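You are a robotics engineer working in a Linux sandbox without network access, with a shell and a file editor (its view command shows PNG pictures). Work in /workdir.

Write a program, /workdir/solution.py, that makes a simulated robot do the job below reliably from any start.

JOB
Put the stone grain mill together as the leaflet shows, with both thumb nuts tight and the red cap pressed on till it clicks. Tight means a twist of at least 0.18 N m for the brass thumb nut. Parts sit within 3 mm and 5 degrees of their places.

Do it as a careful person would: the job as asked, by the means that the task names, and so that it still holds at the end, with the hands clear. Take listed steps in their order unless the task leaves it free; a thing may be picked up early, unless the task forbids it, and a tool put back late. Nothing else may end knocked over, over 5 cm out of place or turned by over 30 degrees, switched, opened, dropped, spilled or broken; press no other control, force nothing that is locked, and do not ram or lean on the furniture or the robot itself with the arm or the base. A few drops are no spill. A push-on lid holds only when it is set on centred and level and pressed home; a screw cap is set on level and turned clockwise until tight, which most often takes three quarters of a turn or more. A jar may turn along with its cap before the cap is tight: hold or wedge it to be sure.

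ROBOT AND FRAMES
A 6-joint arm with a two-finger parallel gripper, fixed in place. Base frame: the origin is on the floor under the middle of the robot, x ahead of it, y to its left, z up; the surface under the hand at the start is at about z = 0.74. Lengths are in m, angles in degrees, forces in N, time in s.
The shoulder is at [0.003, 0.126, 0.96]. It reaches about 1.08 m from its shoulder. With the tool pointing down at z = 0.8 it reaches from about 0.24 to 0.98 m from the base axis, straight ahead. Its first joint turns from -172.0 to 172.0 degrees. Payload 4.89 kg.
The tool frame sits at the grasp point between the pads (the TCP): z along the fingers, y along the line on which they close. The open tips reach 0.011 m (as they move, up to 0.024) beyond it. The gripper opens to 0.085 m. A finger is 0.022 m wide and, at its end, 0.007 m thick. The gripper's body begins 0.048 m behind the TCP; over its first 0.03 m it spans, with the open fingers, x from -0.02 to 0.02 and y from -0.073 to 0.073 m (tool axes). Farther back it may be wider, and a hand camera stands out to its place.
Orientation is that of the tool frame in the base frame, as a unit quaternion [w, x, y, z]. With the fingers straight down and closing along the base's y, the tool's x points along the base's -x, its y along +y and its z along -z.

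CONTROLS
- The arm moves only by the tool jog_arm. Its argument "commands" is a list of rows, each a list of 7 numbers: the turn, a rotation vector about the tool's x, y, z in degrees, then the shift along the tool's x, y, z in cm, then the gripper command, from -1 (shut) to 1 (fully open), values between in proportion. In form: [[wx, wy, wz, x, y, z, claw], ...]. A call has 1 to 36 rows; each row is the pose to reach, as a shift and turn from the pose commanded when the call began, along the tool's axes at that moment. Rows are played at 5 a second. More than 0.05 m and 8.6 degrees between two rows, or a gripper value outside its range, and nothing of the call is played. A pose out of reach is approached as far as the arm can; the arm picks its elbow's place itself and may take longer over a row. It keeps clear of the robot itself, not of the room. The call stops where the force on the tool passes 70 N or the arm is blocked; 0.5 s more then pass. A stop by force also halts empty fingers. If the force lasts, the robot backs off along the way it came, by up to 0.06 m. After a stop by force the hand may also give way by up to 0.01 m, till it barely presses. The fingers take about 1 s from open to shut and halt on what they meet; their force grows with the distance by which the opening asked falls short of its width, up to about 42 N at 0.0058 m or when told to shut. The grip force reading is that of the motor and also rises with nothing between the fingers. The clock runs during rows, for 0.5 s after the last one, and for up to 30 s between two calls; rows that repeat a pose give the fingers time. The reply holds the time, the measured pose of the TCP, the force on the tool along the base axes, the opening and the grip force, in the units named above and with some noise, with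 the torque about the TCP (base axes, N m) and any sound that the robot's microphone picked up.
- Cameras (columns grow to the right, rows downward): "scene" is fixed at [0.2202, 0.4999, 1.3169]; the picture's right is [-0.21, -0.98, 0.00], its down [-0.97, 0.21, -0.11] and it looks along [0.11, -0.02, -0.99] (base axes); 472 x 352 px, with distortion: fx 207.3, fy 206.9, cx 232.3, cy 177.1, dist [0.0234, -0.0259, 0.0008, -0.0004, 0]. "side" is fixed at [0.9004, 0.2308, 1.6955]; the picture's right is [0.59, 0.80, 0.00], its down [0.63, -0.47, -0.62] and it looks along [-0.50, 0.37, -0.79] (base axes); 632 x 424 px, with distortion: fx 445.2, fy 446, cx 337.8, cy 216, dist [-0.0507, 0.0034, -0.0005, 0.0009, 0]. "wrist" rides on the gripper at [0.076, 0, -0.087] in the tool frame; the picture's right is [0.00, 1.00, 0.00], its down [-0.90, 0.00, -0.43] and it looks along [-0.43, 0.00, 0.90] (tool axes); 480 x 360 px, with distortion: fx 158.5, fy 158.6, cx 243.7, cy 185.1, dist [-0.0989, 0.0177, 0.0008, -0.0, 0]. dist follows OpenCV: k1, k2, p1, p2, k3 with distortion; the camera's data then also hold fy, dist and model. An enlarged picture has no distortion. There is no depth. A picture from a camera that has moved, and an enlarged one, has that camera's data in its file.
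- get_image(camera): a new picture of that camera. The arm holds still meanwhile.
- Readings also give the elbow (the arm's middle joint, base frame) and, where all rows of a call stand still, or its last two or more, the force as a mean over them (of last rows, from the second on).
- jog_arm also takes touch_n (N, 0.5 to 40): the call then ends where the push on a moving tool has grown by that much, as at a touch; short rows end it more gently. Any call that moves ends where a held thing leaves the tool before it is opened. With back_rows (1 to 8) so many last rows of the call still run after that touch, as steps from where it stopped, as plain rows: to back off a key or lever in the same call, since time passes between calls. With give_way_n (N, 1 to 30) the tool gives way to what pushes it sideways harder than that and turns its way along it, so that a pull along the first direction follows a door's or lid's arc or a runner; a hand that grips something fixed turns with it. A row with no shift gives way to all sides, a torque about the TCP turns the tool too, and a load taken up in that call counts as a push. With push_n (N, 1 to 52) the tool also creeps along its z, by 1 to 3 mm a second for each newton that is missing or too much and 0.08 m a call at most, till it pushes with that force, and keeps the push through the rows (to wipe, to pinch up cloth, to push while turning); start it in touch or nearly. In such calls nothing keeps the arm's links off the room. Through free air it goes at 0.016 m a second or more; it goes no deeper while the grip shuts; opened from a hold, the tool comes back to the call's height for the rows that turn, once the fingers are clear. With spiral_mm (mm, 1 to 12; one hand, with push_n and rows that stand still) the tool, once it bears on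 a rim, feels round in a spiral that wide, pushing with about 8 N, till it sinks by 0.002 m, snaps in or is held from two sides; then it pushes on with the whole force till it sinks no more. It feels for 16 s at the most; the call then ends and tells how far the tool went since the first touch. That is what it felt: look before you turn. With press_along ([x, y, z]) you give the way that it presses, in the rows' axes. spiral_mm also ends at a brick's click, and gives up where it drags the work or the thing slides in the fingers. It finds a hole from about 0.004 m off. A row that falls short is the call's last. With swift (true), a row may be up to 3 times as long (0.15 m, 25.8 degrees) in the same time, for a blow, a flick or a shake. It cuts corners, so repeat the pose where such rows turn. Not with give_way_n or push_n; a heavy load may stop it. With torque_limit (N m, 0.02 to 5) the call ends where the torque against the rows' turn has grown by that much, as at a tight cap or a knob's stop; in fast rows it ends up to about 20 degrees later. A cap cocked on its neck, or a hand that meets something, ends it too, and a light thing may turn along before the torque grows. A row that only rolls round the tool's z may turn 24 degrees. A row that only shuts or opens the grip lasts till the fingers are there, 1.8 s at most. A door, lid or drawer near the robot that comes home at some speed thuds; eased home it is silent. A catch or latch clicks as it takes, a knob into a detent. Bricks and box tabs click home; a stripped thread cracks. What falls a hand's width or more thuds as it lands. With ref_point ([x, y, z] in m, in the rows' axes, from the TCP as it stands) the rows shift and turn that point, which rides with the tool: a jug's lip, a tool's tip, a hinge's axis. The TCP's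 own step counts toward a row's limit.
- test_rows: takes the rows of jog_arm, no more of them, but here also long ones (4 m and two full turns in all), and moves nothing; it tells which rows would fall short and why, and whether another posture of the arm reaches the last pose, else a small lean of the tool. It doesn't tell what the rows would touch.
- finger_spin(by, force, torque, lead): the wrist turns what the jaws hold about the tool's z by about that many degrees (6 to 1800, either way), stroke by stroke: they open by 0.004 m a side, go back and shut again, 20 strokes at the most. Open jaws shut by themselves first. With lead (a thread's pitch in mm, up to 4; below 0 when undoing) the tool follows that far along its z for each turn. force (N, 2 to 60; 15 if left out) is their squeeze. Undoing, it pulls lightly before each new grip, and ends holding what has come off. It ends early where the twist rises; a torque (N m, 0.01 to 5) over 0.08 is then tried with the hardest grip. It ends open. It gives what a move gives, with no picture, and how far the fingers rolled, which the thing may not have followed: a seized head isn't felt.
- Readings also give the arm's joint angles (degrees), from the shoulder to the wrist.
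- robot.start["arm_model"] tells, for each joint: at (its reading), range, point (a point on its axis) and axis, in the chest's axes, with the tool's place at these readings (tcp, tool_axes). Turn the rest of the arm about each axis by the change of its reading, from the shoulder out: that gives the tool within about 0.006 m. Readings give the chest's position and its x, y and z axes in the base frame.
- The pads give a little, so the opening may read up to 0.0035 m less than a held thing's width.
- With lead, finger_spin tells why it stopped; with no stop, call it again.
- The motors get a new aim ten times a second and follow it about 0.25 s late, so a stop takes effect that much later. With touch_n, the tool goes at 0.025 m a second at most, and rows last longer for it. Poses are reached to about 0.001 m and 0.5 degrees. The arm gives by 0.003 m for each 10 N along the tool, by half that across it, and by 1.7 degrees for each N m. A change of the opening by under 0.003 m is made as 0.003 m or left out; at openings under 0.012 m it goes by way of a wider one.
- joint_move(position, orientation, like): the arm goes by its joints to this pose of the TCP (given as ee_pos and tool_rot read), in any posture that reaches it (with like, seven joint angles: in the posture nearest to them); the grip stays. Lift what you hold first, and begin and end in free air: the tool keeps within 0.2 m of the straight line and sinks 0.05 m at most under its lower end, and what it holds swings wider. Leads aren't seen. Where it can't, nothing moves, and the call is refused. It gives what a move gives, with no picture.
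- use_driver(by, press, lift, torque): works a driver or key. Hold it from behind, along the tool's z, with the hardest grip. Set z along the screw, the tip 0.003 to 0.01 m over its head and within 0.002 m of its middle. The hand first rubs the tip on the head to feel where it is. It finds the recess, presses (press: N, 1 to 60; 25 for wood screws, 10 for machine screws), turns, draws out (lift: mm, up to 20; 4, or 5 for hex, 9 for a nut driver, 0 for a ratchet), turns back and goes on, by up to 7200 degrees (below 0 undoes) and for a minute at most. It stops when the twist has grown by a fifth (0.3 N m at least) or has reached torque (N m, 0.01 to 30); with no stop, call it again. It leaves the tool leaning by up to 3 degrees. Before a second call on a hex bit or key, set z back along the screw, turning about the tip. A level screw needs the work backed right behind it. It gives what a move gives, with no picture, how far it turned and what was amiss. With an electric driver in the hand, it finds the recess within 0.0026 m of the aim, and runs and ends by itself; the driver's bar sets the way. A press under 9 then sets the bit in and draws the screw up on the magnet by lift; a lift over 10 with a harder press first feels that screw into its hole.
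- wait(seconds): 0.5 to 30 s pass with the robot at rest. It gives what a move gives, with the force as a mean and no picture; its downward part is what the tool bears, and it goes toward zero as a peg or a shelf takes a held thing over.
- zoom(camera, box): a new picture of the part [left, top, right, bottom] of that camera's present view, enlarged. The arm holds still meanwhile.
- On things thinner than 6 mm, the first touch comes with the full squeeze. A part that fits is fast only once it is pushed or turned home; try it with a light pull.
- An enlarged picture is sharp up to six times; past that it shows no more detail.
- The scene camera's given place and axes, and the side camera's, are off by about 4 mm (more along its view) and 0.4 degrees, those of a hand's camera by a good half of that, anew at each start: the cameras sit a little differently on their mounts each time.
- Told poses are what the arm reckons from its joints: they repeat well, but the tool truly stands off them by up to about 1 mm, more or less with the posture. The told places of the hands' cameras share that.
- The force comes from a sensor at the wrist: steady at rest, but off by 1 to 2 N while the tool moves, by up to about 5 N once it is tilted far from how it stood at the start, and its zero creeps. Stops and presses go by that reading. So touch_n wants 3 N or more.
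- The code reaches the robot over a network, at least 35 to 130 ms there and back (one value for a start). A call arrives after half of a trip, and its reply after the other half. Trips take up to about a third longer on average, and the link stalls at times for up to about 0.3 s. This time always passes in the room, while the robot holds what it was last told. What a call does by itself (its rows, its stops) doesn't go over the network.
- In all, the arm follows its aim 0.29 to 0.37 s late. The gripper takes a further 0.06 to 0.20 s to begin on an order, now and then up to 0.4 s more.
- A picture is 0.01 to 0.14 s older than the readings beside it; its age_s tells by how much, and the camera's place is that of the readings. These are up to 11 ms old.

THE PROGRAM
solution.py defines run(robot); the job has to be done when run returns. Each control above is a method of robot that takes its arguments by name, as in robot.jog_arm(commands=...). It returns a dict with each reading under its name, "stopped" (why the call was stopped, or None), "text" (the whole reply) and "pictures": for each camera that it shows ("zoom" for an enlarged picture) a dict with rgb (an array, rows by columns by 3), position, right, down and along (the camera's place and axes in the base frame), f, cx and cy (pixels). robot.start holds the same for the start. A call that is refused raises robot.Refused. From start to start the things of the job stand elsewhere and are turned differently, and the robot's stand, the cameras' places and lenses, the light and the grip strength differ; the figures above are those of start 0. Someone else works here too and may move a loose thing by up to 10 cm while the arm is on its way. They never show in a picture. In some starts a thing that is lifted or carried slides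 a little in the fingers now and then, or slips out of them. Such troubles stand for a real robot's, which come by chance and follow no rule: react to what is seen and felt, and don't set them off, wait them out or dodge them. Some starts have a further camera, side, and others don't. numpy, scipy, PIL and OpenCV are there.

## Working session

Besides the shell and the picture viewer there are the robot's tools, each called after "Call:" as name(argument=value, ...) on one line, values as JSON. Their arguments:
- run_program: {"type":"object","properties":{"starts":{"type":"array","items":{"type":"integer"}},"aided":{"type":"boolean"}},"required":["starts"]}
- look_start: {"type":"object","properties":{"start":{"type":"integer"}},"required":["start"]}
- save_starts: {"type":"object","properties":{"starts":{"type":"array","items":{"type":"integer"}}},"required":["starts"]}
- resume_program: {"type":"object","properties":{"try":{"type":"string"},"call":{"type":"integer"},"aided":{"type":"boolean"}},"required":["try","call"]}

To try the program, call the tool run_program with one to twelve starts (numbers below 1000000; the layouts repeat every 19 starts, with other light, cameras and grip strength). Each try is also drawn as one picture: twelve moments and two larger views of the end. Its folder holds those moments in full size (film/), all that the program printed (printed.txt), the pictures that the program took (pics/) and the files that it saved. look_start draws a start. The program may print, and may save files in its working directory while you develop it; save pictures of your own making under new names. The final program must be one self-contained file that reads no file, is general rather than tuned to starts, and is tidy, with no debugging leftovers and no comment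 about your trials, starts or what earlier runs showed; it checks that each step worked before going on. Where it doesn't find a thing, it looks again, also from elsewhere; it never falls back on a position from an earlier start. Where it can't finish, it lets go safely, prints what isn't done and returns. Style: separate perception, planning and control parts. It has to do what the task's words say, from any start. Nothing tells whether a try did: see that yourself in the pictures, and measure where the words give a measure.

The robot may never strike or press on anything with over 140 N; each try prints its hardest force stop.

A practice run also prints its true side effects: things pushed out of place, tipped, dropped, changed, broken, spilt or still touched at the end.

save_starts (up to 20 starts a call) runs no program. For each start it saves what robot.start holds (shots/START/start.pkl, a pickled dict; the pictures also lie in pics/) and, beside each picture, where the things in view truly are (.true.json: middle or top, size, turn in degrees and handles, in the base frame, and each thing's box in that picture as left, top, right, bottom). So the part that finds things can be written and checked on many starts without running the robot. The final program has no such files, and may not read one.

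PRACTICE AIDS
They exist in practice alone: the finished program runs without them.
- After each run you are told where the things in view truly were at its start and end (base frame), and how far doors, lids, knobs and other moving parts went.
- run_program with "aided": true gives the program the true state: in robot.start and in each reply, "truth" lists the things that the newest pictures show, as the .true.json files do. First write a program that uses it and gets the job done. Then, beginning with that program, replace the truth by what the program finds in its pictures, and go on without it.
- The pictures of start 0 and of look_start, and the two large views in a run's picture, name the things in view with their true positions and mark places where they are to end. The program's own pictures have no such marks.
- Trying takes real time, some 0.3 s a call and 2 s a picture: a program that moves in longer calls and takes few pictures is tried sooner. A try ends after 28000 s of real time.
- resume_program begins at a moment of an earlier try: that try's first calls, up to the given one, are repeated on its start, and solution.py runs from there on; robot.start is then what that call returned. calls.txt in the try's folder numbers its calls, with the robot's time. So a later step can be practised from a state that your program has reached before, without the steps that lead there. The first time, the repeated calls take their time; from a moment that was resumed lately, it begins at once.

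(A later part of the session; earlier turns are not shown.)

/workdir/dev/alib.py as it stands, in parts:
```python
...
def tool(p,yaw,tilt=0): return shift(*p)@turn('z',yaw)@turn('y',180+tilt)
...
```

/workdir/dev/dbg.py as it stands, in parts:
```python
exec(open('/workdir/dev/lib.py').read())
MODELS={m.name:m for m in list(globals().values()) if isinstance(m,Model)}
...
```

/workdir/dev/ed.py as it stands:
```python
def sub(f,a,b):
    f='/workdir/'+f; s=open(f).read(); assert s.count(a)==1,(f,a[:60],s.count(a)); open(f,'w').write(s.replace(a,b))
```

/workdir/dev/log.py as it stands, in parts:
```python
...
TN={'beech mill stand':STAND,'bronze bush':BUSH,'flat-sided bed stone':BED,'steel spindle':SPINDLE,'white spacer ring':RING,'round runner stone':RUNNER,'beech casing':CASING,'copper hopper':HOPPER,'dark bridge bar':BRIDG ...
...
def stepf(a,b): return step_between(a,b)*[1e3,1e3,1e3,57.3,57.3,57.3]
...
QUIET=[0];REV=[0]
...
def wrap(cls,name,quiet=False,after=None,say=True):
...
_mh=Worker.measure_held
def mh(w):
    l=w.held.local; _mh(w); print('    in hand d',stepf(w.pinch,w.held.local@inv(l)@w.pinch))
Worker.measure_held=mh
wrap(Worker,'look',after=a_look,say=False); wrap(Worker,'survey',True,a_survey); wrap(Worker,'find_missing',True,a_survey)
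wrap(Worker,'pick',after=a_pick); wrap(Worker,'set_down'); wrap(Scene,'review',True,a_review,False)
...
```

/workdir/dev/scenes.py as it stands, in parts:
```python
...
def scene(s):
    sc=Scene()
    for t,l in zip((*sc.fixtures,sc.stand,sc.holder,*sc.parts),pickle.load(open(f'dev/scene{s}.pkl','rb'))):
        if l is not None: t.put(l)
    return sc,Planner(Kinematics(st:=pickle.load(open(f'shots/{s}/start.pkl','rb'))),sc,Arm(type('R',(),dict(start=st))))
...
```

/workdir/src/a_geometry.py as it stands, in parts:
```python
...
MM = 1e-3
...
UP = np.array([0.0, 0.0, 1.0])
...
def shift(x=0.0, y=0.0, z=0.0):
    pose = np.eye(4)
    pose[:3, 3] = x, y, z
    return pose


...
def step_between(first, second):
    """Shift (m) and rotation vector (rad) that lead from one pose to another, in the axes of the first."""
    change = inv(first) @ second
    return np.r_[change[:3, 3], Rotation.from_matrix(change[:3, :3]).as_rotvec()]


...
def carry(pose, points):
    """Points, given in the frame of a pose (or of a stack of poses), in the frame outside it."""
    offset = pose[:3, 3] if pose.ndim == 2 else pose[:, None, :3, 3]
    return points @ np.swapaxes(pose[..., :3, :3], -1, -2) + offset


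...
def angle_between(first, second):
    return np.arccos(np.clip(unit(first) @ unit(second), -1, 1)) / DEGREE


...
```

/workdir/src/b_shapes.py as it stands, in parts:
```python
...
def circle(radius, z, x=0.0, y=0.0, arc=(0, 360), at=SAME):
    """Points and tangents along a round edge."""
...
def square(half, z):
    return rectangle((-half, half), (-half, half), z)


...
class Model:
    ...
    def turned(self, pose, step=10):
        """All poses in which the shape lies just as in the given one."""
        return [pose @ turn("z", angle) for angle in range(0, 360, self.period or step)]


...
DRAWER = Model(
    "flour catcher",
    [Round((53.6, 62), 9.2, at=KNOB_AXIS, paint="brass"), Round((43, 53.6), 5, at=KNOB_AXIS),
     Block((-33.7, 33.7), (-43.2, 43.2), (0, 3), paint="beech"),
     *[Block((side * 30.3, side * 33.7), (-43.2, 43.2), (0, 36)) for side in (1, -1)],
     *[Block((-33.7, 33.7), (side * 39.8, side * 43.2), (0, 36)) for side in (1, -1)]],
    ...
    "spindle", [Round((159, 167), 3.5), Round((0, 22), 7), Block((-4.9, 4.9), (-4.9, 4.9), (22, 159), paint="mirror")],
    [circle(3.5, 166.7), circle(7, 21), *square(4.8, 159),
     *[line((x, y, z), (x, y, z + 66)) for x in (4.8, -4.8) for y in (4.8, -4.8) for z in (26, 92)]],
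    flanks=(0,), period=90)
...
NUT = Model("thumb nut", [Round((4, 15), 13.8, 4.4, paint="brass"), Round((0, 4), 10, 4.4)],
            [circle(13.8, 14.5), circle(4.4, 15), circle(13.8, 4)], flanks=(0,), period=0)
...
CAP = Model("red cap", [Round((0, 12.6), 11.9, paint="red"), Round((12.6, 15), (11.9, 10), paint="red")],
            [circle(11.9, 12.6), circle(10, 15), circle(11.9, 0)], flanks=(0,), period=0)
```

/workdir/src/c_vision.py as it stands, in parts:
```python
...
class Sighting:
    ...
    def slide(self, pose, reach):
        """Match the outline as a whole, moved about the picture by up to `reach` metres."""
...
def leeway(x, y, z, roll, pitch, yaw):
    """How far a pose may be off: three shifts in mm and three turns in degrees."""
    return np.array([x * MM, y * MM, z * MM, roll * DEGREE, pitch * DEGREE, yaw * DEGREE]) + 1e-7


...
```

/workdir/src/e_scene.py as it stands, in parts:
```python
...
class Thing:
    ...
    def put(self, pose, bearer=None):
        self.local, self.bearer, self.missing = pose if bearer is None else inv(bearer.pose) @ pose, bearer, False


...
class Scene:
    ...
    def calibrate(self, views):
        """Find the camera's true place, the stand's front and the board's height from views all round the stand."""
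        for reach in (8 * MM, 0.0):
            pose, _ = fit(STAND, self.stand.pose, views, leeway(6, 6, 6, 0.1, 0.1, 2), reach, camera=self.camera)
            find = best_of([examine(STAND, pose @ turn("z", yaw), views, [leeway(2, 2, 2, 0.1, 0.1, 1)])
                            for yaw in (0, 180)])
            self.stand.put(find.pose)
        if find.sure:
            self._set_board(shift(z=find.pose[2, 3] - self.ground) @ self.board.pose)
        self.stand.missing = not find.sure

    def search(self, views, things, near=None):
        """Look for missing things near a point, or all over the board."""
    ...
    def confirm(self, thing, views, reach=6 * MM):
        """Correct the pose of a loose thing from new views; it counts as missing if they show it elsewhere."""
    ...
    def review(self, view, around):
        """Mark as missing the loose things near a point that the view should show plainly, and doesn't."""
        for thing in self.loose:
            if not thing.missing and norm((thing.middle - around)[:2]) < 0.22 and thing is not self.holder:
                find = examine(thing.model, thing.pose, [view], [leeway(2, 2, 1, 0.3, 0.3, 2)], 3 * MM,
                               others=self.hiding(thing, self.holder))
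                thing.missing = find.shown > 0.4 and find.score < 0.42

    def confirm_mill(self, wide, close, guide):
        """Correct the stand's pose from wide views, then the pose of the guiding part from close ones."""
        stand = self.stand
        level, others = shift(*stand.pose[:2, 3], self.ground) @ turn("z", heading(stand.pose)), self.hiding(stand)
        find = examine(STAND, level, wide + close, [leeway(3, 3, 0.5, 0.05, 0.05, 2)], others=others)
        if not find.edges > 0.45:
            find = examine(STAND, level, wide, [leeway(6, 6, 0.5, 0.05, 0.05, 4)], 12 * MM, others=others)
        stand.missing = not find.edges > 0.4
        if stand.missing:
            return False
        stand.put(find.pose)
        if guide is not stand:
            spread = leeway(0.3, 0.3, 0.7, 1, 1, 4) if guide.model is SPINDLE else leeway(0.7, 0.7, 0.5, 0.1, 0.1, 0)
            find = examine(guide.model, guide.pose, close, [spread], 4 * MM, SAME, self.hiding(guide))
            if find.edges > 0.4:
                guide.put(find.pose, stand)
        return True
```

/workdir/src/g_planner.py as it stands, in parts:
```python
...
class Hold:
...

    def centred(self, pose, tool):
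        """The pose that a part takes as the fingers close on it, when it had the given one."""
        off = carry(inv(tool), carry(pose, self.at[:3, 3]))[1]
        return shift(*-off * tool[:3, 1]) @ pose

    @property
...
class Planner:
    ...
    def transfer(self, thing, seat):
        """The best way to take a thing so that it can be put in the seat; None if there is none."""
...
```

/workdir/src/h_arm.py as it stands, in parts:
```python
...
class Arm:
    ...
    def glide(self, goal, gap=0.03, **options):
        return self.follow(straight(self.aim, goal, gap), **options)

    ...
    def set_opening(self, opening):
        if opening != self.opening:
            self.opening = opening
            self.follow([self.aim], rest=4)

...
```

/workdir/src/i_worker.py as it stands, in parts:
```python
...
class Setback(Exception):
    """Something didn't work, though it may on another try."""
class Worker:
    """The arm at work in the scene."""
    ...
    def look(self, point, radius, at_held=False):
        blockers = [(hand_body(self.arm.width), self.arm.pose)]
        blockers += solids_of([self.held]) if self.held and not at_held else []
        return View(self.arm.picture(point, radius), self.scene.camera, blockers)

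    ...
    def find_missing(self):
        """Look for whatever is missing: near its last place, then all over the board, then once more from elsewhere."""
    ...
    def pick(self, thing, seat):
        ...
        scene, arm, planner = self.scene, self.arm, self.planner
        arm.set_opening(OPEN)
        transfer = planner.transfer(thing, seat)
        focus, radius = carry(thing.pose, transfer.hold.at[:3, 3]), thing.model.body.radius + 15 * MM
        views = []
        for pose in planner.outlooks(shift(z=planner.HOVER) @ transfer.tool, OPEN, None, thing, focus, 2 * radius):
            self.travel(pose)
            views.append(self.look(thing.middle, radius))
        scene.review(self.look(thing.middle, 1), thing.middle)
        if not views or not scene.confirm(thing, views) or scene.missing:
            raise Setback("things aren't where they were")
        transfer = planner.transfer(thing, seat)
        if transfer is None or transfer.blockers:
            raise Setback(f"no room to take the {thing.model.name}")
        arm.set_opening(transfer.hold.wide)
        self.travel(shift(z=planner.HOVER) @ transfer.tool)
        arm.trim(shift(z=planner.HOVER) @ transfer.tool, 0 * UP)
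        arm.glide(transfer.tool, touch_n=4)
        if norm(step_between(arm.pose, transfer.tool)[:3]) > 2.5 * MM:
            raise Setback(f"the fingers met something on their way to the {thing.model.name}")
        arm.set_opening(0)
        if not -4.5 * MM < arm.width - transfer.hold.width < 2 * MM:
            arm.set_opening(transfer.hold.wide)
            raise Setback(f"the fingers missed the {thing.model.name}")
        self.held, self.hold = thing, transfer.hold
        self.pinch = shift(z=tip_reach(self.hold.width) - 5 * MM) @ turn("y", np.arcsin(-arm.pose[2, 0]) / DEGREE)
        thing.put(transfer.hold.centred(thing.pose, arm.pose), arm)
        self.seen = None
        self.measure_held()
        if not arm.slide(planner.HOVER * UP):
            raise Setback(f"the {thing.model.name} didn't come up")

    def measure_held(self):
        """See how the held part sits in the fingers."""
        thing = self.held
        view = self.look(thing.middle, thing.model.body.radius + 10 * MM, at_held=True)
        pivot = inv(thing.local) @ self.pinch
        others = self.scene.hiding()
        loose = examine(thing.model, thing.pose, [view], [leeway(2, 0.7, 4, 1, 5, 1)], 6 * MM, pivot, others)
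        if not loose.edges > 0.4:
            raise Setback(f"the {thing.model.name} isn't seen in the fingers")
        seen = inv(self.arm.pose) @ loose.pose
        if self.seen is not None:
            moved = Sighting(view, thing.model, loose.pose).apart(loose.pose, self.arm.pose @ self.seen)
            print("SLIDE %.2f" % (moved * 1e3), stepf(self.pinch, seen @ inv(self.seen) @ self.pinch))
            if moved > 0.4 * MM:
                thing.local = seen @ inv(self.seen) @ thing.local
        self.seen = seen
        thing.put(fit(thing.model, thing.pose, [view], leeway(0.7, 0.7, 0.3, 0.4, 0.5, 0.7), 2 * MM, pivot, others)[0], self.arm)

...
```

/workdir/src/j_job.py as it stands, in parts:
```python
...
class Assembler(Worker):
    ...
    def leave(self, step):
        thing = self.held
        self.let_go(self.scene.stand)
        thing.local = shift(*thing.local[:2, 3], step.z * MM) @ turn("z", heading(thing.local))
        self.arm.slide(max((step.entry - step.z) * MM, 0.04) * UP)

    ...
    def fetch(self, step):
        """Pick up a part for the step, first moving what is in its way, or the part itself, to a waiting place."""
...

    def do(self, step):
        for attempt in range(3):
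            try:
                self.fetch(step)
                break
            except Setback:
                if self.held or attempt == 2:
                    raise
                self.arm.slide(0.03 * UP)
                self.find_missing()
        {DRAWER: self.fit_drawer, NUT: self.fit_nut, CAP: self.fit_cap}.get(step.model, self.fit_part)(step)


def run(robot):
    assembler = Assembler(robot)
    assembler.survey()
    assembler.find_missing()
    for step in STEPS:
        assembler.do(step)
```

```bash
cd /workdir && cat > /tmp/e4.py <<'EOF'
import sys; sys.path.insert(0,'/workdir/dev')
from ed import sub
sub('src/g_planner.py','''    def centred(self, pose, tool):
        """The pose that a part takes as the fingers close on it, when it had the given one."""
        off = carry(inv(tool), carry(pose, self.at[:3, 3]))[1]
        return shift(*-off * tool[:3, 1]) @ pose
''','''    def centred(self, thing, tool):
        """The pose that a thing takes as the fingers close on it."""
        pose = min(thing.model.turned(thing.pose), key=lambda pose: norm((pose @ self.at - tool)[:3, 3]))
        return shift(*-carry(inv(tool) @ pose, self.at[:3, 3])[1] * tool[:3, 1]) @ pose
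''')
sub('src/i_worker.py','hold.centred(thing.pose, arm.pose)','hold.centred(thing, arm.pose)')
sub('src/i_worker.py','moved > 0.4 * MM','moved > 0.9 * MM')
sub('src/i_worker.py','''        arm.glide(transfer.tool, touch_n=4)
        if norm(step_between(arm.pose, transfer.tool)[:3]) > 2.5 * MM:
''','''        scene.review(self.look(thing.middle, 1), thing.middle)
        if scene.missing:
            raise Setback("things aren't where they were")
        arm.glide(transfer.tool, touch_n=3)
        if norm(step_between(arm.pose, transfer.tool)[:3]) > 2.5 * MM:
''')
sub('src/i_worker.py','''        scene.review(self.look(thing.middle, 1), thing.middle)
        if not views or not scene.confirm(thing, views) or scene.missing:
            raise Setback("things aren't where they were")
''','''        if not views or not scene.confirm(thing, views):
            raise Setback(f"the {thing.model.name} isn't where it was")
''')
sub('src/i_worker.py','''            arm.set_opening(transfer.hold.wide)
            raise''','''            arm.set_opening(transfer.hold.wide)
            thing.missing = True
            raise''')
sub('src/e_scene.py','''        if find.sure:
            thing.put(find.pose)
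        thing.missing = not find.sure
        return find.sure
''','''        thing.missing = not (find.edges > 0.5 and find.paint > 0.1)
        if not thing.missing:
            thing.put(find.pose)
        return not thing.missing
''')
sub('src/e_scene.py','leeway(0.3, 0.3, 0.7, 1, 1, 4)','leeway(0.6, 0.6, 0.5, 0.3, 0.3, 4)')
sub('src/j_job.py','shift(*thing.local[:2, 3], step.z * MM) @ turn','step.place @ turn')
sub('src/b_shapes.py','''    [circle(3.5, 166.7), circle(7, 21), *square(4.8, 159),
''','''    [circle(2.7, 168), circle(3.5, 167.2), circle(7, 21), circle(7, 1), *square(4, 159), *square(4.9, 158),
''')
s=open('/workdir/src/j_job.py').read()
a=s.index('    def do(self, step):'); b=s.index('def run(robot)')
s=s[:a]+'''    def do(self, step):
        for attempt in range(4):
            try:
                self.find_missing()
                if not self.held:
                    self.fetch(step)
                {DRAWER: self.fit_drawer, NUT: self.fit_nut, CAP: self.fit_cap}.get(step.model, self.fit_part)(step)
                return
            except Setback:
                if attempt == 3 or step.model is DRAWER and self.held:
                    raise
                if self.held and self.arm.width < self.hold.width - 4.5 * MM:
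                    thing, self.held = self.held, None
                    thing.put(thing.pose)
                    thing.missing = True
                self.arm.slide(max(0.03, self.scene.ground + 0.24 - self.held.pose[2, 3] if self.held else 0) * UP)


'''+s[b:].replace("    assembler.find_missing()\n","")
open('/workdir/src/j_job.py','w').write(s)
sub('dev/log.py',"wrap(Worker,'find_missing',True,a_survey)","""_fm=Worker.find_missing
def fm(w):
    if w.scene.missing:
        print('find_missing',[t.model.name for t in w.scene.missing]); QUIET[0]+=1; REV[0]=0; _fm(w); QUIET[0]-=1; print('  still missing',[t.model.name for t in w.scene.missing])
Worker.find_missing=fm""")
sub('dev/log.py',"""print('    in hand d',stepf(w.pinch,w.held.local@inv(l)@w.pinch))""","""T=[t for t in TRUTH['last'] if TN.get(t['name']) is w.held.model and norm(t['centre']-w.held.middle)<.03]
    print('    in hand d',stepf(w.pinch,w.held.local@inv(l)@w.pinch),*[f"true-believed {(w.arm.pose@w.pinch)[:3,:3].T@(t['centre']-w.held.middle)*1e3} tilt {t['tilt']}/{angle_between(w.held.pose[:3,2],UP):.1f}" for t in T])""")
sub('dev/log.py',"_mh(w); T=","_mh(w); T=")
EOF
python3 /tmp/e4.py; dev/build.sh dev/log.py
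```

```text
1933 solution.py
```

Call:
run_program(starts=[3,7,1,14], aided=true)

```text
start 3: the program ran to its end; ended at 1276 s after 517 calls; force stops 0; side effects: none; picture: runs/022_start3/film.png
truly, at the start (base frame, m): beech mill stand middle [0.311, 0.711, 0.851], turned -10.0 degrees; bronze bush middle [0.445, 0.63, 0.765], turned -144.0 degrees; flat-sided bed stone middle [-0.025, 0.655, 0.762], turned 0.0 degrees; steel spindle middle [-0.008, 0.77, 0.84], turned 0.0 degrees; white spacer ring middle [-0.029, 0.551, 0.756], turned -55.0 degrees; round runner stone middle [0.09, 0.655, 0.768], turned 0.0 degrees; beech casing middle [0.495, 0.768, 0.781], turned -9.0 degrees; copper hopper middle [0.665, 0.745, 0.778], turned 0.0 degrees; dark bridge bar middle [0.59, 0.635, 0.758], turned 0.0 degrees; black crank middle [0.094, 0.77, 0.789], turned 0.0 degrees; flour catcher middle [0.308, 0.522, 0.77], turned -21.0 degrees; black sleeve middle [0.399, 0.58, 0.777], turned -177.0 degrees; black sleeve middle [0.485, 0.675, 0.777], turned -89.0 degrees; brass thumb nut middle [0.611, 0.581, 0.759], turned 21.0 degrees; brass thumb nut middle [0.514, 0.589, 0.759], turned -146.0 degrees; red spindle cap middle [0.421, 0.498, 0.759], turned -34.0 degrees
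truly, at the end (base frame, m): beech mill stand middle [0.311, 0.711, 0.851], turned -10.0 degrees; bronze bush middle [0.311, 0.711, 0.813], turned -164.0 degrees; flat-sided bed stone middle [0.311, 0.711, 0.824], turned -10.0 degrees; steel spindle middle [0.311, 0.711, 0.89], turned -10.0 degrees; white spacer ring middle [0.312, 0.711, 0.83], turned 133.0 degrees; round runner stone middle [0.312, 0.711, 0.851], turned 170.0 degrees; beech casing middle [0.311, 0.71, 0.843], turned -5.0 degrees; copper hopper middle [0.31, 0.711, 0.892], turned -4.0 degrees; dark bridge bar middle [0.312, 0.711, 0.93], turned -10.0 degrees; black crank middle [0.095, 0.77, 0.789], turned 1.0 degrees; flour catcher middle [0.306, 0.679, 0.778], turned -10.0 degrees; black sleeve middle [0.244, 0.723, 0.899], turned 177.0 degrees; black sleeve middle [0.378, 0.699, 0.899], turned -97.0 degrees; brass thumb nut middle [0.378, 0.699, 0.943], turned -2.0 degrees; brass thumb nut middle [0.327, 0.845, 0.747], turned 101.0 degrees; red spindle cap middle [0.421, 0.498, 0.759], turned -34.0 degrees
 F [ 0.1  -0.87 -1.7 ]
    see stand #430 e0.62 p0.70 s0.33 d[ 0.19  0.65  0.7  -0.05 -0.06 -0.17]
    see thumb nut #431 e0.57 p0.50 s0.89 d[ 2.52  1.26 -3.61  0.93 -2.92  0.04]
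SLIDE 0.31 [-0.1   0.43  0.08  0.02 -0.29 -0.02]
    in hand d [-0.02  0.57  0.06 -0.39 -0.42 -0.  ] true-believed [ 1.15 -0.51 -1.07] tilt 1/0.4
  trim err [-0.25 -0.3   0.15] [-0.06 -0.36 -0.09]
    #434 jog_ar [4] touch at[-67.29   0.32 194.55] F=[ 2.2  1.8 -3.2] T=[ 0.14 -0.09 -0.01] w=27.9 
NUT z 194.4771637073851
    #435 finger [1800, 1.25, 0.25] the grip shut on nothing at[-76.67   0.57 199.56] F=[-1.91 -0.82  0.42] T=[0.15 0.04 0.  ] w=11.6 
       t: 1074.7 | 
NUT z 199.50324442021983
    #436 finger [1800, 1.25, 0.25] the grip shut on nothing at[-71.92   6.4  198.09] F=[ 0.31 -0.74 -1.07] T=[ 0.13  0.02 -0.01] w=0.0 ['heard: thud']
       t: 1096.8 | 
NUT z 197.99962619433674
    #437 finger [1800, 1.25, 0.25] the jaws are shut, and hold nothing at[-71.84   6.41 198.09] F=[ 0.3  -0.77 -1.06] T=[ 0.13  0.   -0.01] w=0.0 
       t: 1099.0 | 
NUT z 197.99962619433674
    #438 finger [1800, 1.25, 0.25] the jaws are shut, and hold nothing at[-71.84   6.41 198.09] F=[ 0.29 -0.81 -1.06] T=[ 0.13  0.   -0.02] w=0.0 
       t: 1101.3 | 
  TRUE steel spindle [  0.   0. 138.] foot 54 yaw 0.0 tilt 0 | stand [0.311, 0.711, 0.851] -10.0
  TRUE brass thumb nut [ 68.1  -0.2 191. ] foot 184 yaw 8.0 tilt 0 | stand [0.311, 0.711, 0.851] -10.0
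do ['crank'] #441 t=1105
pick ['crank'] #441 t=1105
    see crank #446 e0.68 p0.63 s0.93 d[0.85 1.02 0.24 0.45 1.07 0.84]
!!! SETBACK the fingers missed the crank #455
find_missing ['crank']
  still missing []
pick ['crank'] #462 t=1147
    see crank #467 e0.66 p0.57 s0.94 d[ 0.36  0.42 -0.3   0.77  0.99  0.17]
!!! SETBACK the fingers missed the crank #475
find_missing ['crank']
  still missing []
pick ['crank'] #482 t=1195
    see crank #487 e0.67 p0.59 s0.92 d[ 0.04  0.25  0.34  0.38  1.08 -0.09]
!!! SETBACK the fingers missed the crank #496
find_missing ['crank']
  still missing []
pick ['crank'] #503 t=1243
    see crank #508 e0.69 p0.64 s0.93 d[-0.11  0.37  0.    0.63  1.08  0.34]
!!! SETBACK the fingers missed the crank #517
Traceback (most recent call last):
  File "solution.py", line 1876, in g
    try: r=f(self,*a,**k)
           ~^^^^^^^^^^^^^
  File "solution.py", line 1617, in pick
    raise Setback(f"the fingers missed the {thing.model.name}")
<run_path>.Setback: the fingers missed the crank
END real 927 s, cpu 94, sim 1276 s, calls 517

start 7: the program ran to its end; ended at 105 s after 40 calls; force stops 0; side effects: none; picture: runs/022_start7/film.png
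truly, at the start (base frame, m): beech mill stand middle [0.282, 0.584, 0.851], turned -172.0 degrees; bronze bush middle [0.266, 0.353, 0.765], turned 30.0 degrees; flat-sided bed stone middle [0.058, 0.327, 0.762], turned -163.0 degrees; steel spindle middle [-0.008, 0.57, 0.84], turned 0.0 degrees; white spacer ring middle [-0.025, 0.351, 0.756], turned 173.0 degrees; round runner stone middle [0.09, 0.455, 0.768], turned 0.0 degrees; beech casing middle [0.488, 0.55, 0.781], turned -179.0 degrees; copper hopper middle [0.614, 0.57, 0.778], turned -178.0 degrees; dark bridge bar middle [0.642, 0.368, 0.758], turned 80.0 degrees; black crank middle [0.094, 0.57, 0.789], turned 0.0 degrees; flour catcher middle [0.185, 0.345, 0.77], turned 0.0 degrees; black sleeve middle [0.573, 0.304, 0.777], turned 178.0 degrees; black sleeve middle [0.312, 0.401, 0.777], turned -127.0 degrees; brass thumb nut middle [0.361, 0.317, 0.759], turned -92.0 degrees; brass thumb nut middle [0.712, 0.427, 0.759], turned -35.0 degrees; red spindle cap middle [0.456, 0.464, 0.759], turned 82.0 degrees
truly, at the end (base frame, m): beech mill stand middle [0.282, 0.584, 0.851], turned -172.0 degrees; bronze bush middle [0.266, 0.353, 0.765], turned 30.0 degrees; flat-sided bed stone middle [0.058, 0.327, 0.762], turned -163.0 degrees; steel spindle middle [-0.008, 0.57, 0.84], turned 0.0 degrees; white spacer ring middle [-0.025, 0.351, 0.756], turned 173.0 degrees; round runner stone middle [0.09, 0.455, 0.768], turned 0.0 degrees; beech casing middle [0.488, 0.55, 0.781], turned -179.0 degrees; copper hopper middle [0.614, 0.57, 0.778], turned -178.0 degrees; dark bridge bar middle [0.642, 0.368, 0.758], turned 80.0 degrees; black crank middle [0.094, 0.57, 0.789], turned 0.0 degrees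; flour catcher middle [0.185, 0.346, 0.77], turned 0.0 degrees; black sleeve middle [0.573, 0.304, 0.777], turned 178.0 degrees; black sleeve middle [0.312, 0.401, 0.777], turned -127.0 degrees; brass thumb nut middle [0.361, 0.317, 0.759], turned -92.0 degrees; brass thumb nut middle [0.712, 0.427, 0.759], turned -35.0 degrees; red spindle cap middle [0.456, 0.464, 0.759], turned 82.0 degrees
survey [] #0 t=0
  cam [ 1.85 -2.89 -3.63  0.03 -0.04 -0.01] stand [282.42 583.9  751.78] yaw -171.6 tilt 0.0 missing []
do ['flour catcher'] #29 t=62
pick ['flour catcher'] #29 t=62
    see flour catcher #33 e0.67 p0.61 s0.81 d[-0.39 -0.03  0.03  0.23 -0.23  0.13]
    see flour catcher #39 e0.56 p0.36 s0.61 d[-0.06  0.43 -0.13  0.15 -1.36  0.27]
    in hand d [-0.27 -0.01  0.01  0.48 -0.19 -0.31] true-believed [-0.14 -0.6   0.25] tilt 0/0.9
    #40 jog_ar [] stopped in row 6: the held thing left the tool; the commanded pose is now the measured one at[129.29 211.86  50.26] F=[-0.58 -0.37 -0.05] T=[ 0.   -0.05  0.  ] w=52.4 
!!! SETBACK the flour catcher didn't come up #40
Traceback (most recent call last):
  File "solution.py", line 1876, in g
    try: r=f(self,*a,**k)
           ~^^^^^^^^^^^^^
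  File "solution.py", line 1624, in pick
    raise Setback(f"the {thing.model.name} didn't come up")
<run_path>.Setback: the flour catcher didn't come up
END real 93 s, cpu 30, sim 105 s, calls 40

start 1: the program ran to its end; ended at 1425 s after 538 calls; force stops 0; side effects: none; picture: runs/022_start1/film.png
truly, at the start (base frame, m): beech mill stand middle [0.472, 0.671, 0.851], turned -88.0 degrees; bronze bush middle [0.311, 0.726, 0.765], turned -136.0 degrees; flat-sided bed stone middle [0.075, 0.605, 0.762], turned 0.0 degrees; steel spindle middle [0.092, 0.72, 0.84], turned 0.0 degrees; white spacer ring middle [0.136, 0.503, 0.756], turned 111.0 degrees; round runner stone middle [0.19, 0.605, 0.768], turned 0.0 degrees; beech casing middle [0.62, 0.695, 0.781], turned 0.0 degrees; copper hopper middle [0.756, 0.677, 0.778], turned 71.0 degrees; dark bridge bar middle [0.69, 0.585, 0.758], turned 0.0 degrees; black crank middle [0.194, 0.72, 0.789], turned 0.0 degrees; flour catcher middle [0.288, 0.516, 0.77], turned 0.0 degrees; black sleeve middle [0.745, 0.488, 0.777], turned -156.0 degrees; black sleeve middle [0.597, 0.486, 0.777], turned 104.0 degrees; brass thumb nut middle [0.4, 0.465, 0.759], turned 158.0 degrees; brass thumb nut middle [0.777, 0.532, 0.759], turned -49.0 degrees; red spindle cap middle [0.292, 0.639, 0.759], turned -11.0 degrees
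truly, at the end (base frame, m): beech mill stand middle [0.472, 0.671, 0.851], turned -88.0 degrees; bronze bush middle [0.472, 0.671, 0.813], turned -134.0 degrees; flat-sided bed stone middle [0.472, 0.671, 0.824], turned -89.0 degrees; steel spindle middle [0.472, 0.671, 0.89], turned 2.0 degrees; white spacer ring middle [0.472, 0.672, 0.83], turned -127.0 degrees; round runner stone middle [0.472, 0.671, 0.851], turned 92.0 degrees; beech casing middle [0.473, 0.67, 0.843], turned 19.0 degrees; copper hopper middle [0.473, 0.67, 0.892], turned 87.0 degrees; dark bridge bar middle [0.472, 0.671, 0.93], turned 92.0 degrees; black crank middle [0.194, 0.719, 0.789], turned 0.0 degrees; flour catcher middle [0.44, 0.67, 0.778], turned -88.0 degrees; black sleeve middle [0.475, 0.603, 0.899], turned -143.0 degrees; black sleeve middle [0.47, 0.739, 0.899], turned 106.0 degrees; brass thumb nut middle [0.475, 0.603, 0.943], turned 142.0 degrees; brass thumb nut middle [0.47, 0.739, 0.943], turned -76.0 degrees; red spindle cap middle [0.292, 0.639, 0.759], turned -11.0 degrees
.04]
    see thumb nut #456 e0.57 p0.41 s0.89 d[ 1.1   3.12 -3.9   4.04 -0.86  0.06]
SLIDE 0.03 [-0.13  0.01  0.13  0.11  0.   -0.05]
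    in hand d [-0.1  -0.    0.06 -0.42 -0.15  0.05] true-believed [ 1.12 -0.1  -0.83] tilt 1/0.4
  trim err [0.12 0.21 0.3 ] [-0.07 -0.11 -0.11]
    #460 jog_ar [4] touch at[-68.39   0.44 190.9 ] F=[-0.2 -0.3 -0.3] T=[ 0.07 -0.06  0.01] w=27.3 
NUT z 190.91336194404684
    #461 finger [1800, 1.25, 0.25] None at[-68.01  -0.17 188.6 ] F=[-0.39  0.29  0.33] T=[-0.06 -0.07 -0.02] w=41.6 
       t: 1156.9 | 
NUT z 188.61430645378206
    #462 finger [1800, 1.25, 0.25] None at[-68.34   0.44 186.1 ] F=[-0.13 -0.23 -0.04] T=[-0.03  0.02 -0.02] w=41.6 
       t: 1221.0 | 
NUT z 186.1131186472671
    #463 finger [1800, 1.25, 0.25] the twist at the wrist rose to the torque asked for at[-67.71   0.12 185.8 ] F=[-0.41 -0.16 -0.11] T=[ 0.03 -0.08  0.  ] w=41.6 
       t: 1258.8 | 
NUT z 185.81826559909743
    #464 finger [1800, 1.25, 0.25] the twist at the wrist rose to the torque asked for at[-68.19   0.44 185.91] F=[-0.25 -0.09 -0.05] T=[-0.03 -0.05  0.  ] w=42.0 
       t: 1271.3 | 
  TRUE steel spindle [  0.   0. 138.] foot 54 yaw 90.0 tilt 0 | stand [0.472, 0.671, 0.851] -88.0
  TRUE brass thumb nut [ 68.1   0.6 191. ] foot 184 yaw 230.0 tilt 0 | stand [0.472, 0.671, 0.851] -88.0
  TRUE brass thumb nut [-68.    0.4 191. ] foot 184 yaw 12.0 tilt 0 | stand [0.472, 0.671, 0.851] -88.0
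do ['crank'] #467 t=1275
pick ['crank'] #467 t=1275
    see crank #472 e0.64 p0.68 s0.82 d[ 0.39  0.45  1.58 -0.1   0.54  0.19]
!!! SETBACK the fingers missed the crank #479
find_missing ['crank']
  still missing []
pick ['crank'] #486 t=1314
    see crank #491 e0.63 p0.70 s0.81 d[-0.02  0.6   0.68 -0.05  1.11 -0.03]
!!! SETBACK the fingers missed the crank #498
find_missing ['crank']
  still missing []
pick ['crank'] #505 t=1356
    see crank #510 e0.66 p0.74 s0.87 d[-0.1   0.42  0.57 -0.13  1.06  0.01]
!!! SETBACK the fingers missed the crank #517
find_missing ['crank']
  still missing []
pick ['crank'] #524 t=1397
    see crank #529 e0.65 p0.73 s0.90 d[-0.03  0.35  0.37  0.02  1.21  0.06]
!!! SETBACK the fingers missed the crank #538
Traceback (most recent call last):
  File "solution.py", line 1876, in g
    try: r=f(self,*a,**k)
           ~^^^^^^^^^^^^^
  File "solution.py", line 1617, in pick
    raise Setback(f"the fingers missed the {thing.model.name}")
<run_path>.Setback: the fingers missed the crank
END real 1144 s, cpu 89, sim 1425 s, calls 538

start 14: the program ran to its end; ended at 1265 s after 498 calls; force stops 0; side effects: none; picture: runs/022_start14/film.png
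truly, at the start (base frame, m): beech mill stand middle [0.272, 0.708, 0.851], turned 13.0 degrees; bronze bush middle [0.337, 0.474, 0.765], turned -60.0 degrees; flat-sided bed stone middle [-0.025, 0.605, 0.762], turned 0.0 degrees; steel spindle middle [-0.008, 0.72, 0.84], turned 0.0 degrees; white spacer ring middle [0.055, 0.483, 0.756], turned -23.0 degrees; round runner stone middle [0.09, 0.605, 0.768], turned 0.0 degrees; beech casing middle [0.52, 0.695, 0.781], turned 0.0 degrees; copper hopper middle [0.714, 0.72, 0.778], turned 14.0 degrees; dark bridge bar middle [0.626, 0.597, 0.758], turned -14.0 degrees; black crank middle [0.094, 0.72, 0.789], turned 0.0 degrees; flour catcher middle [0.267, 0.544, 0.77], turned -93.0 degrees; black sleeve middle [0.184, 0.46, 0.777], turned -151.0 degrees; black sleeve middle [0.443, 0.564, 0.777], turned -103.0 degrees; brass thumb nut middle [0.602, 0.67, 0.759], turned 28.0 degrees; brass thumb nut middle [0.697, 0.507, 0.759], turned 10.0 degrees; red spindle cap middle [0.431, 0.46, 0.759], turned 110.0 degrees
truly, at the end (base frame, m): beech mill stand middle [0.272, 0.708, 0.851], turned 13.0 degrees; bronze bush middle [0.273, 0.708, 0.813], turned -43.0 degrees; flat-sided bed stone middle [0.272, 0.708, 0.824], turned 14.0 degrees; steel spindle middle [0.273, 0.708, 0.89], turned 15.0 degrees; white spacer ring middle [0.272, 0.708, 0.83], turned 179.0 degrees; round runner stone middle [0.273, 0.708, 0.851], turned -165.0 degrees; beech casing middle [0.272, 0.708, 0.843], turned 22.0 degrees; copper hopper middle [0.273, 0.708, 0.892], turned 35.0 degrees; dark bridge bar middle [0.272, 0.708, 0.93], turned 13.0 degrees; black crank middle [0.095, 0.721, 0.789], turned 1.0 degrees; flour catcher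 middle [0.279, 0.676, 0.778], turned 13.0 degrees; black sleeve middle [0.207, 0.692, 0.899], turned -147.0 degrees; black sleeve middle [0.338, 0.723, 0.899], turned 130.0 degrees; brass thumb nut middle [0.206, 0.692, 0.945], turned 35.0 degrees; brass thumb nut middle [0.338, 0.723, 0.944], turned 100.0 degrees; red spindle cap middle [0.431, 0.46, 0.759], turned 110.0 degrees
['thumb nut'] #392 t=937
pick ['thumb nut'] #392 t=937
    see thumb nut #397 e0.62 p0.63 s0.90 d[-0.66  0.55  1.08 -0.24 -0.09  2.22]
    see thumb nut #406 e0.51 p0.48 s0.89 d[ 0.06 -3.26 -3.74 -4.47 -0.57  0.03]
    in hand d [-0.13  0.02  0.04  0.39 -0.56 -0.06] true-believed [ 0.52  0.1  -0.6 ] tilt 1/0.7
  held thumb nut w 28.1 lean -0 F [ 0.33 -0.72 -0.46]
    see stand #412 e0.70 p0.80 s0.38 d[ 0.62 -0.15 -0.04 -0.1   0.05 -0.07]
    see thumb nut #413 e0.58 p0.28 s0.89 d[-0.11 -2.86 -3.42 -3.25  0.28 -0.05]
SLIDE 0.12 [ 0.13 -0.04 -0.35  1.23  0.67  0.06]
    in hand d [-0.16  0.    0.03 -0.2  -0.2   0.01] true-believed [ 0.98  0.23 -0.52] tilt 1/0.5
  trim err [ 0.25 -0.6  -0.18] [ 0.01 -0.02  0.01]
    #418 jog_ar [4] touch at[-67.79  -0.17 191.42] F=[-0.1 -0.5  0.6] T=[0.02 0.05 0.06] w=28.1 
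NUT z 191.47723400983142
    #419 finger [1800, 1.25, 0.25] None at[-68.38  -0.14 188.52] F=[-0.54 -0.28  0.31] T=[ 0.03 -0.11  0.04] w=42.2 
       t: 1045.3 | 
NUT z 188.58243887923942
    #420 finger [1800, 1.25, 0.25] None at[-67.32   0.07 184.82] F=[-0.1  -0.61 -0.03] T=[ 0.05 -0.02  0.03] w=42.2 
       t: 1111.7 | 
  TRUE steel spindle [  1.   -0.2 138. ] foot 54 yaw 2.0 tilt 0 | stand [0.272, 0.708, 0.851] 13.0
  TRUE brass thumb nut [-67.9  -0.7 193. ] foot 185 yaw 22.0 tilt 0 | stand [0.272, 0.708, 0.851] 13.0
  TRUE brass thumb nut [ 67.7  -0.2 192. ] foot 184 yaw 87.0 tilt 0 | stand [0.272, 0.708, 0.851] 13.0
do ['crank'] #423 t=1116
pick ['crank'] #423 t=1116
    see crank #428 e0.66 p0.53 s0.93 d[-0.11  0.51  0.01  0.13  0.79  0.17]
!!! SETBACK the fingers missed the crank #437
find_missing ['crank']
  still missing []
pick ['crank'] #444 t=1153
    see crank #449 e0.70 p0.67 s0.83 d[0.25 0.81 1.01 1.28 1.29 0.41]
!!! SETBACK the fingers missed the crank #458
find_missing ['crank']
  still missing []
pick ['crank'] #465 t=1196
    see crank #470 e0.71 p0.70 s0.81 d[0.1  0.57 0.99 0.1  1.18 0.04]
!!! SETBACK the fingers missed the crank #479
find_missing ['crank']
  still missing []
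pick ['crank'] #486 t=1239
    see crank #491 e0.64 p0.62 s0.81 d[0.32 0.99 1.86 1.24 0.87 0.42]
!!! SETBACK the fingers missed the crank #498
Traceback (most recent call last):
  File "solution.py", line 1876, in g
    try: r=f(self,*a,**k)
           ~^^^^^^^^^^^^^
  File "solution.py", line 1617, in pick
    raise Setback(f"the fingers missed the {thing.model.name}")
<run_path>.Setback: the fingers missed the crank
END real 1010 s, cpu 86, sim 1265 s, calls 498
```

```bash
cd /workdir; ls; wc -l src/*.py dev/*.py; ls runs | tail -20
```

```text
all_truth.txt
dev
m1.png
m2.png
m3.png
pics
runs
shots
solution.py
src
start0
    10 src/0_head.py
   202 src/a_geometry.py
   188 src/b_shapes.py
   221 src/c_vision.py
   158 src/d_search.py
   192 src/e_scene.py
   112 src/f_kinematics.py
   330 src/g_planner.py
    89 src/h_arm.py
   163 src/i_worker.py
   167 src/j_job.py
    35 dev/alib.py
    31 dev/base.py
    22 dev/dbg.py
    47 dev/dims.py
     2 dev/ed.py
    39 dev/fit0.py
    56 dev/kin.py
    16 dev/lib.py
   101 dev/log.py
    15 dev/mosaic.py
    47 dev/old_b_models.py
     7 dev/scenes.py
    12 dev/sheet.py
    14 dev/surveys.py
    18 dev/t_board.py
    13 dev/t_board2.py
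    15 dev/t_cal.py
    40 dev/t_dims1.py
    33 dev/t_dims2.py
    19 dev/t_find.py
    16 dev/t_hand.py
    12 dev/t_hand2.py
     7 dev/t_kin.py
    15 dev/t_l.py
    12 dev/t_leaf.py
     6 dev/t_nan.py
    19 dev/t_ortho.py
    22 dev/t_paint.py
    11 dev/t_plan.py
    18 dev/t_plan2.py
    12 dev/t_plan3.py
    10 dev/t_plan4.py
    23 dev/t_scene.py
     8 dev/t_show.py
    13 dev/t_show2.py
     8 dev/truths.py
    25 dev/x1.py
    38 dev/x2.py
    72 dev/x3.py
    24 dev/x4.py
    40 dev/x5.py
    32 dev/x6.py
    26 dev/x7.py
    15 dev/x8.py
  2898 total
012_start37
013_start3
014_start3
014_start7
015_start3
016_start3
016_start7
017_start3
017_start7
018_start7
019_start3
019_start7
020_start3
020_start7
021_start3
021_start7
022_start1
022_start14
022_start3
022_start7
```

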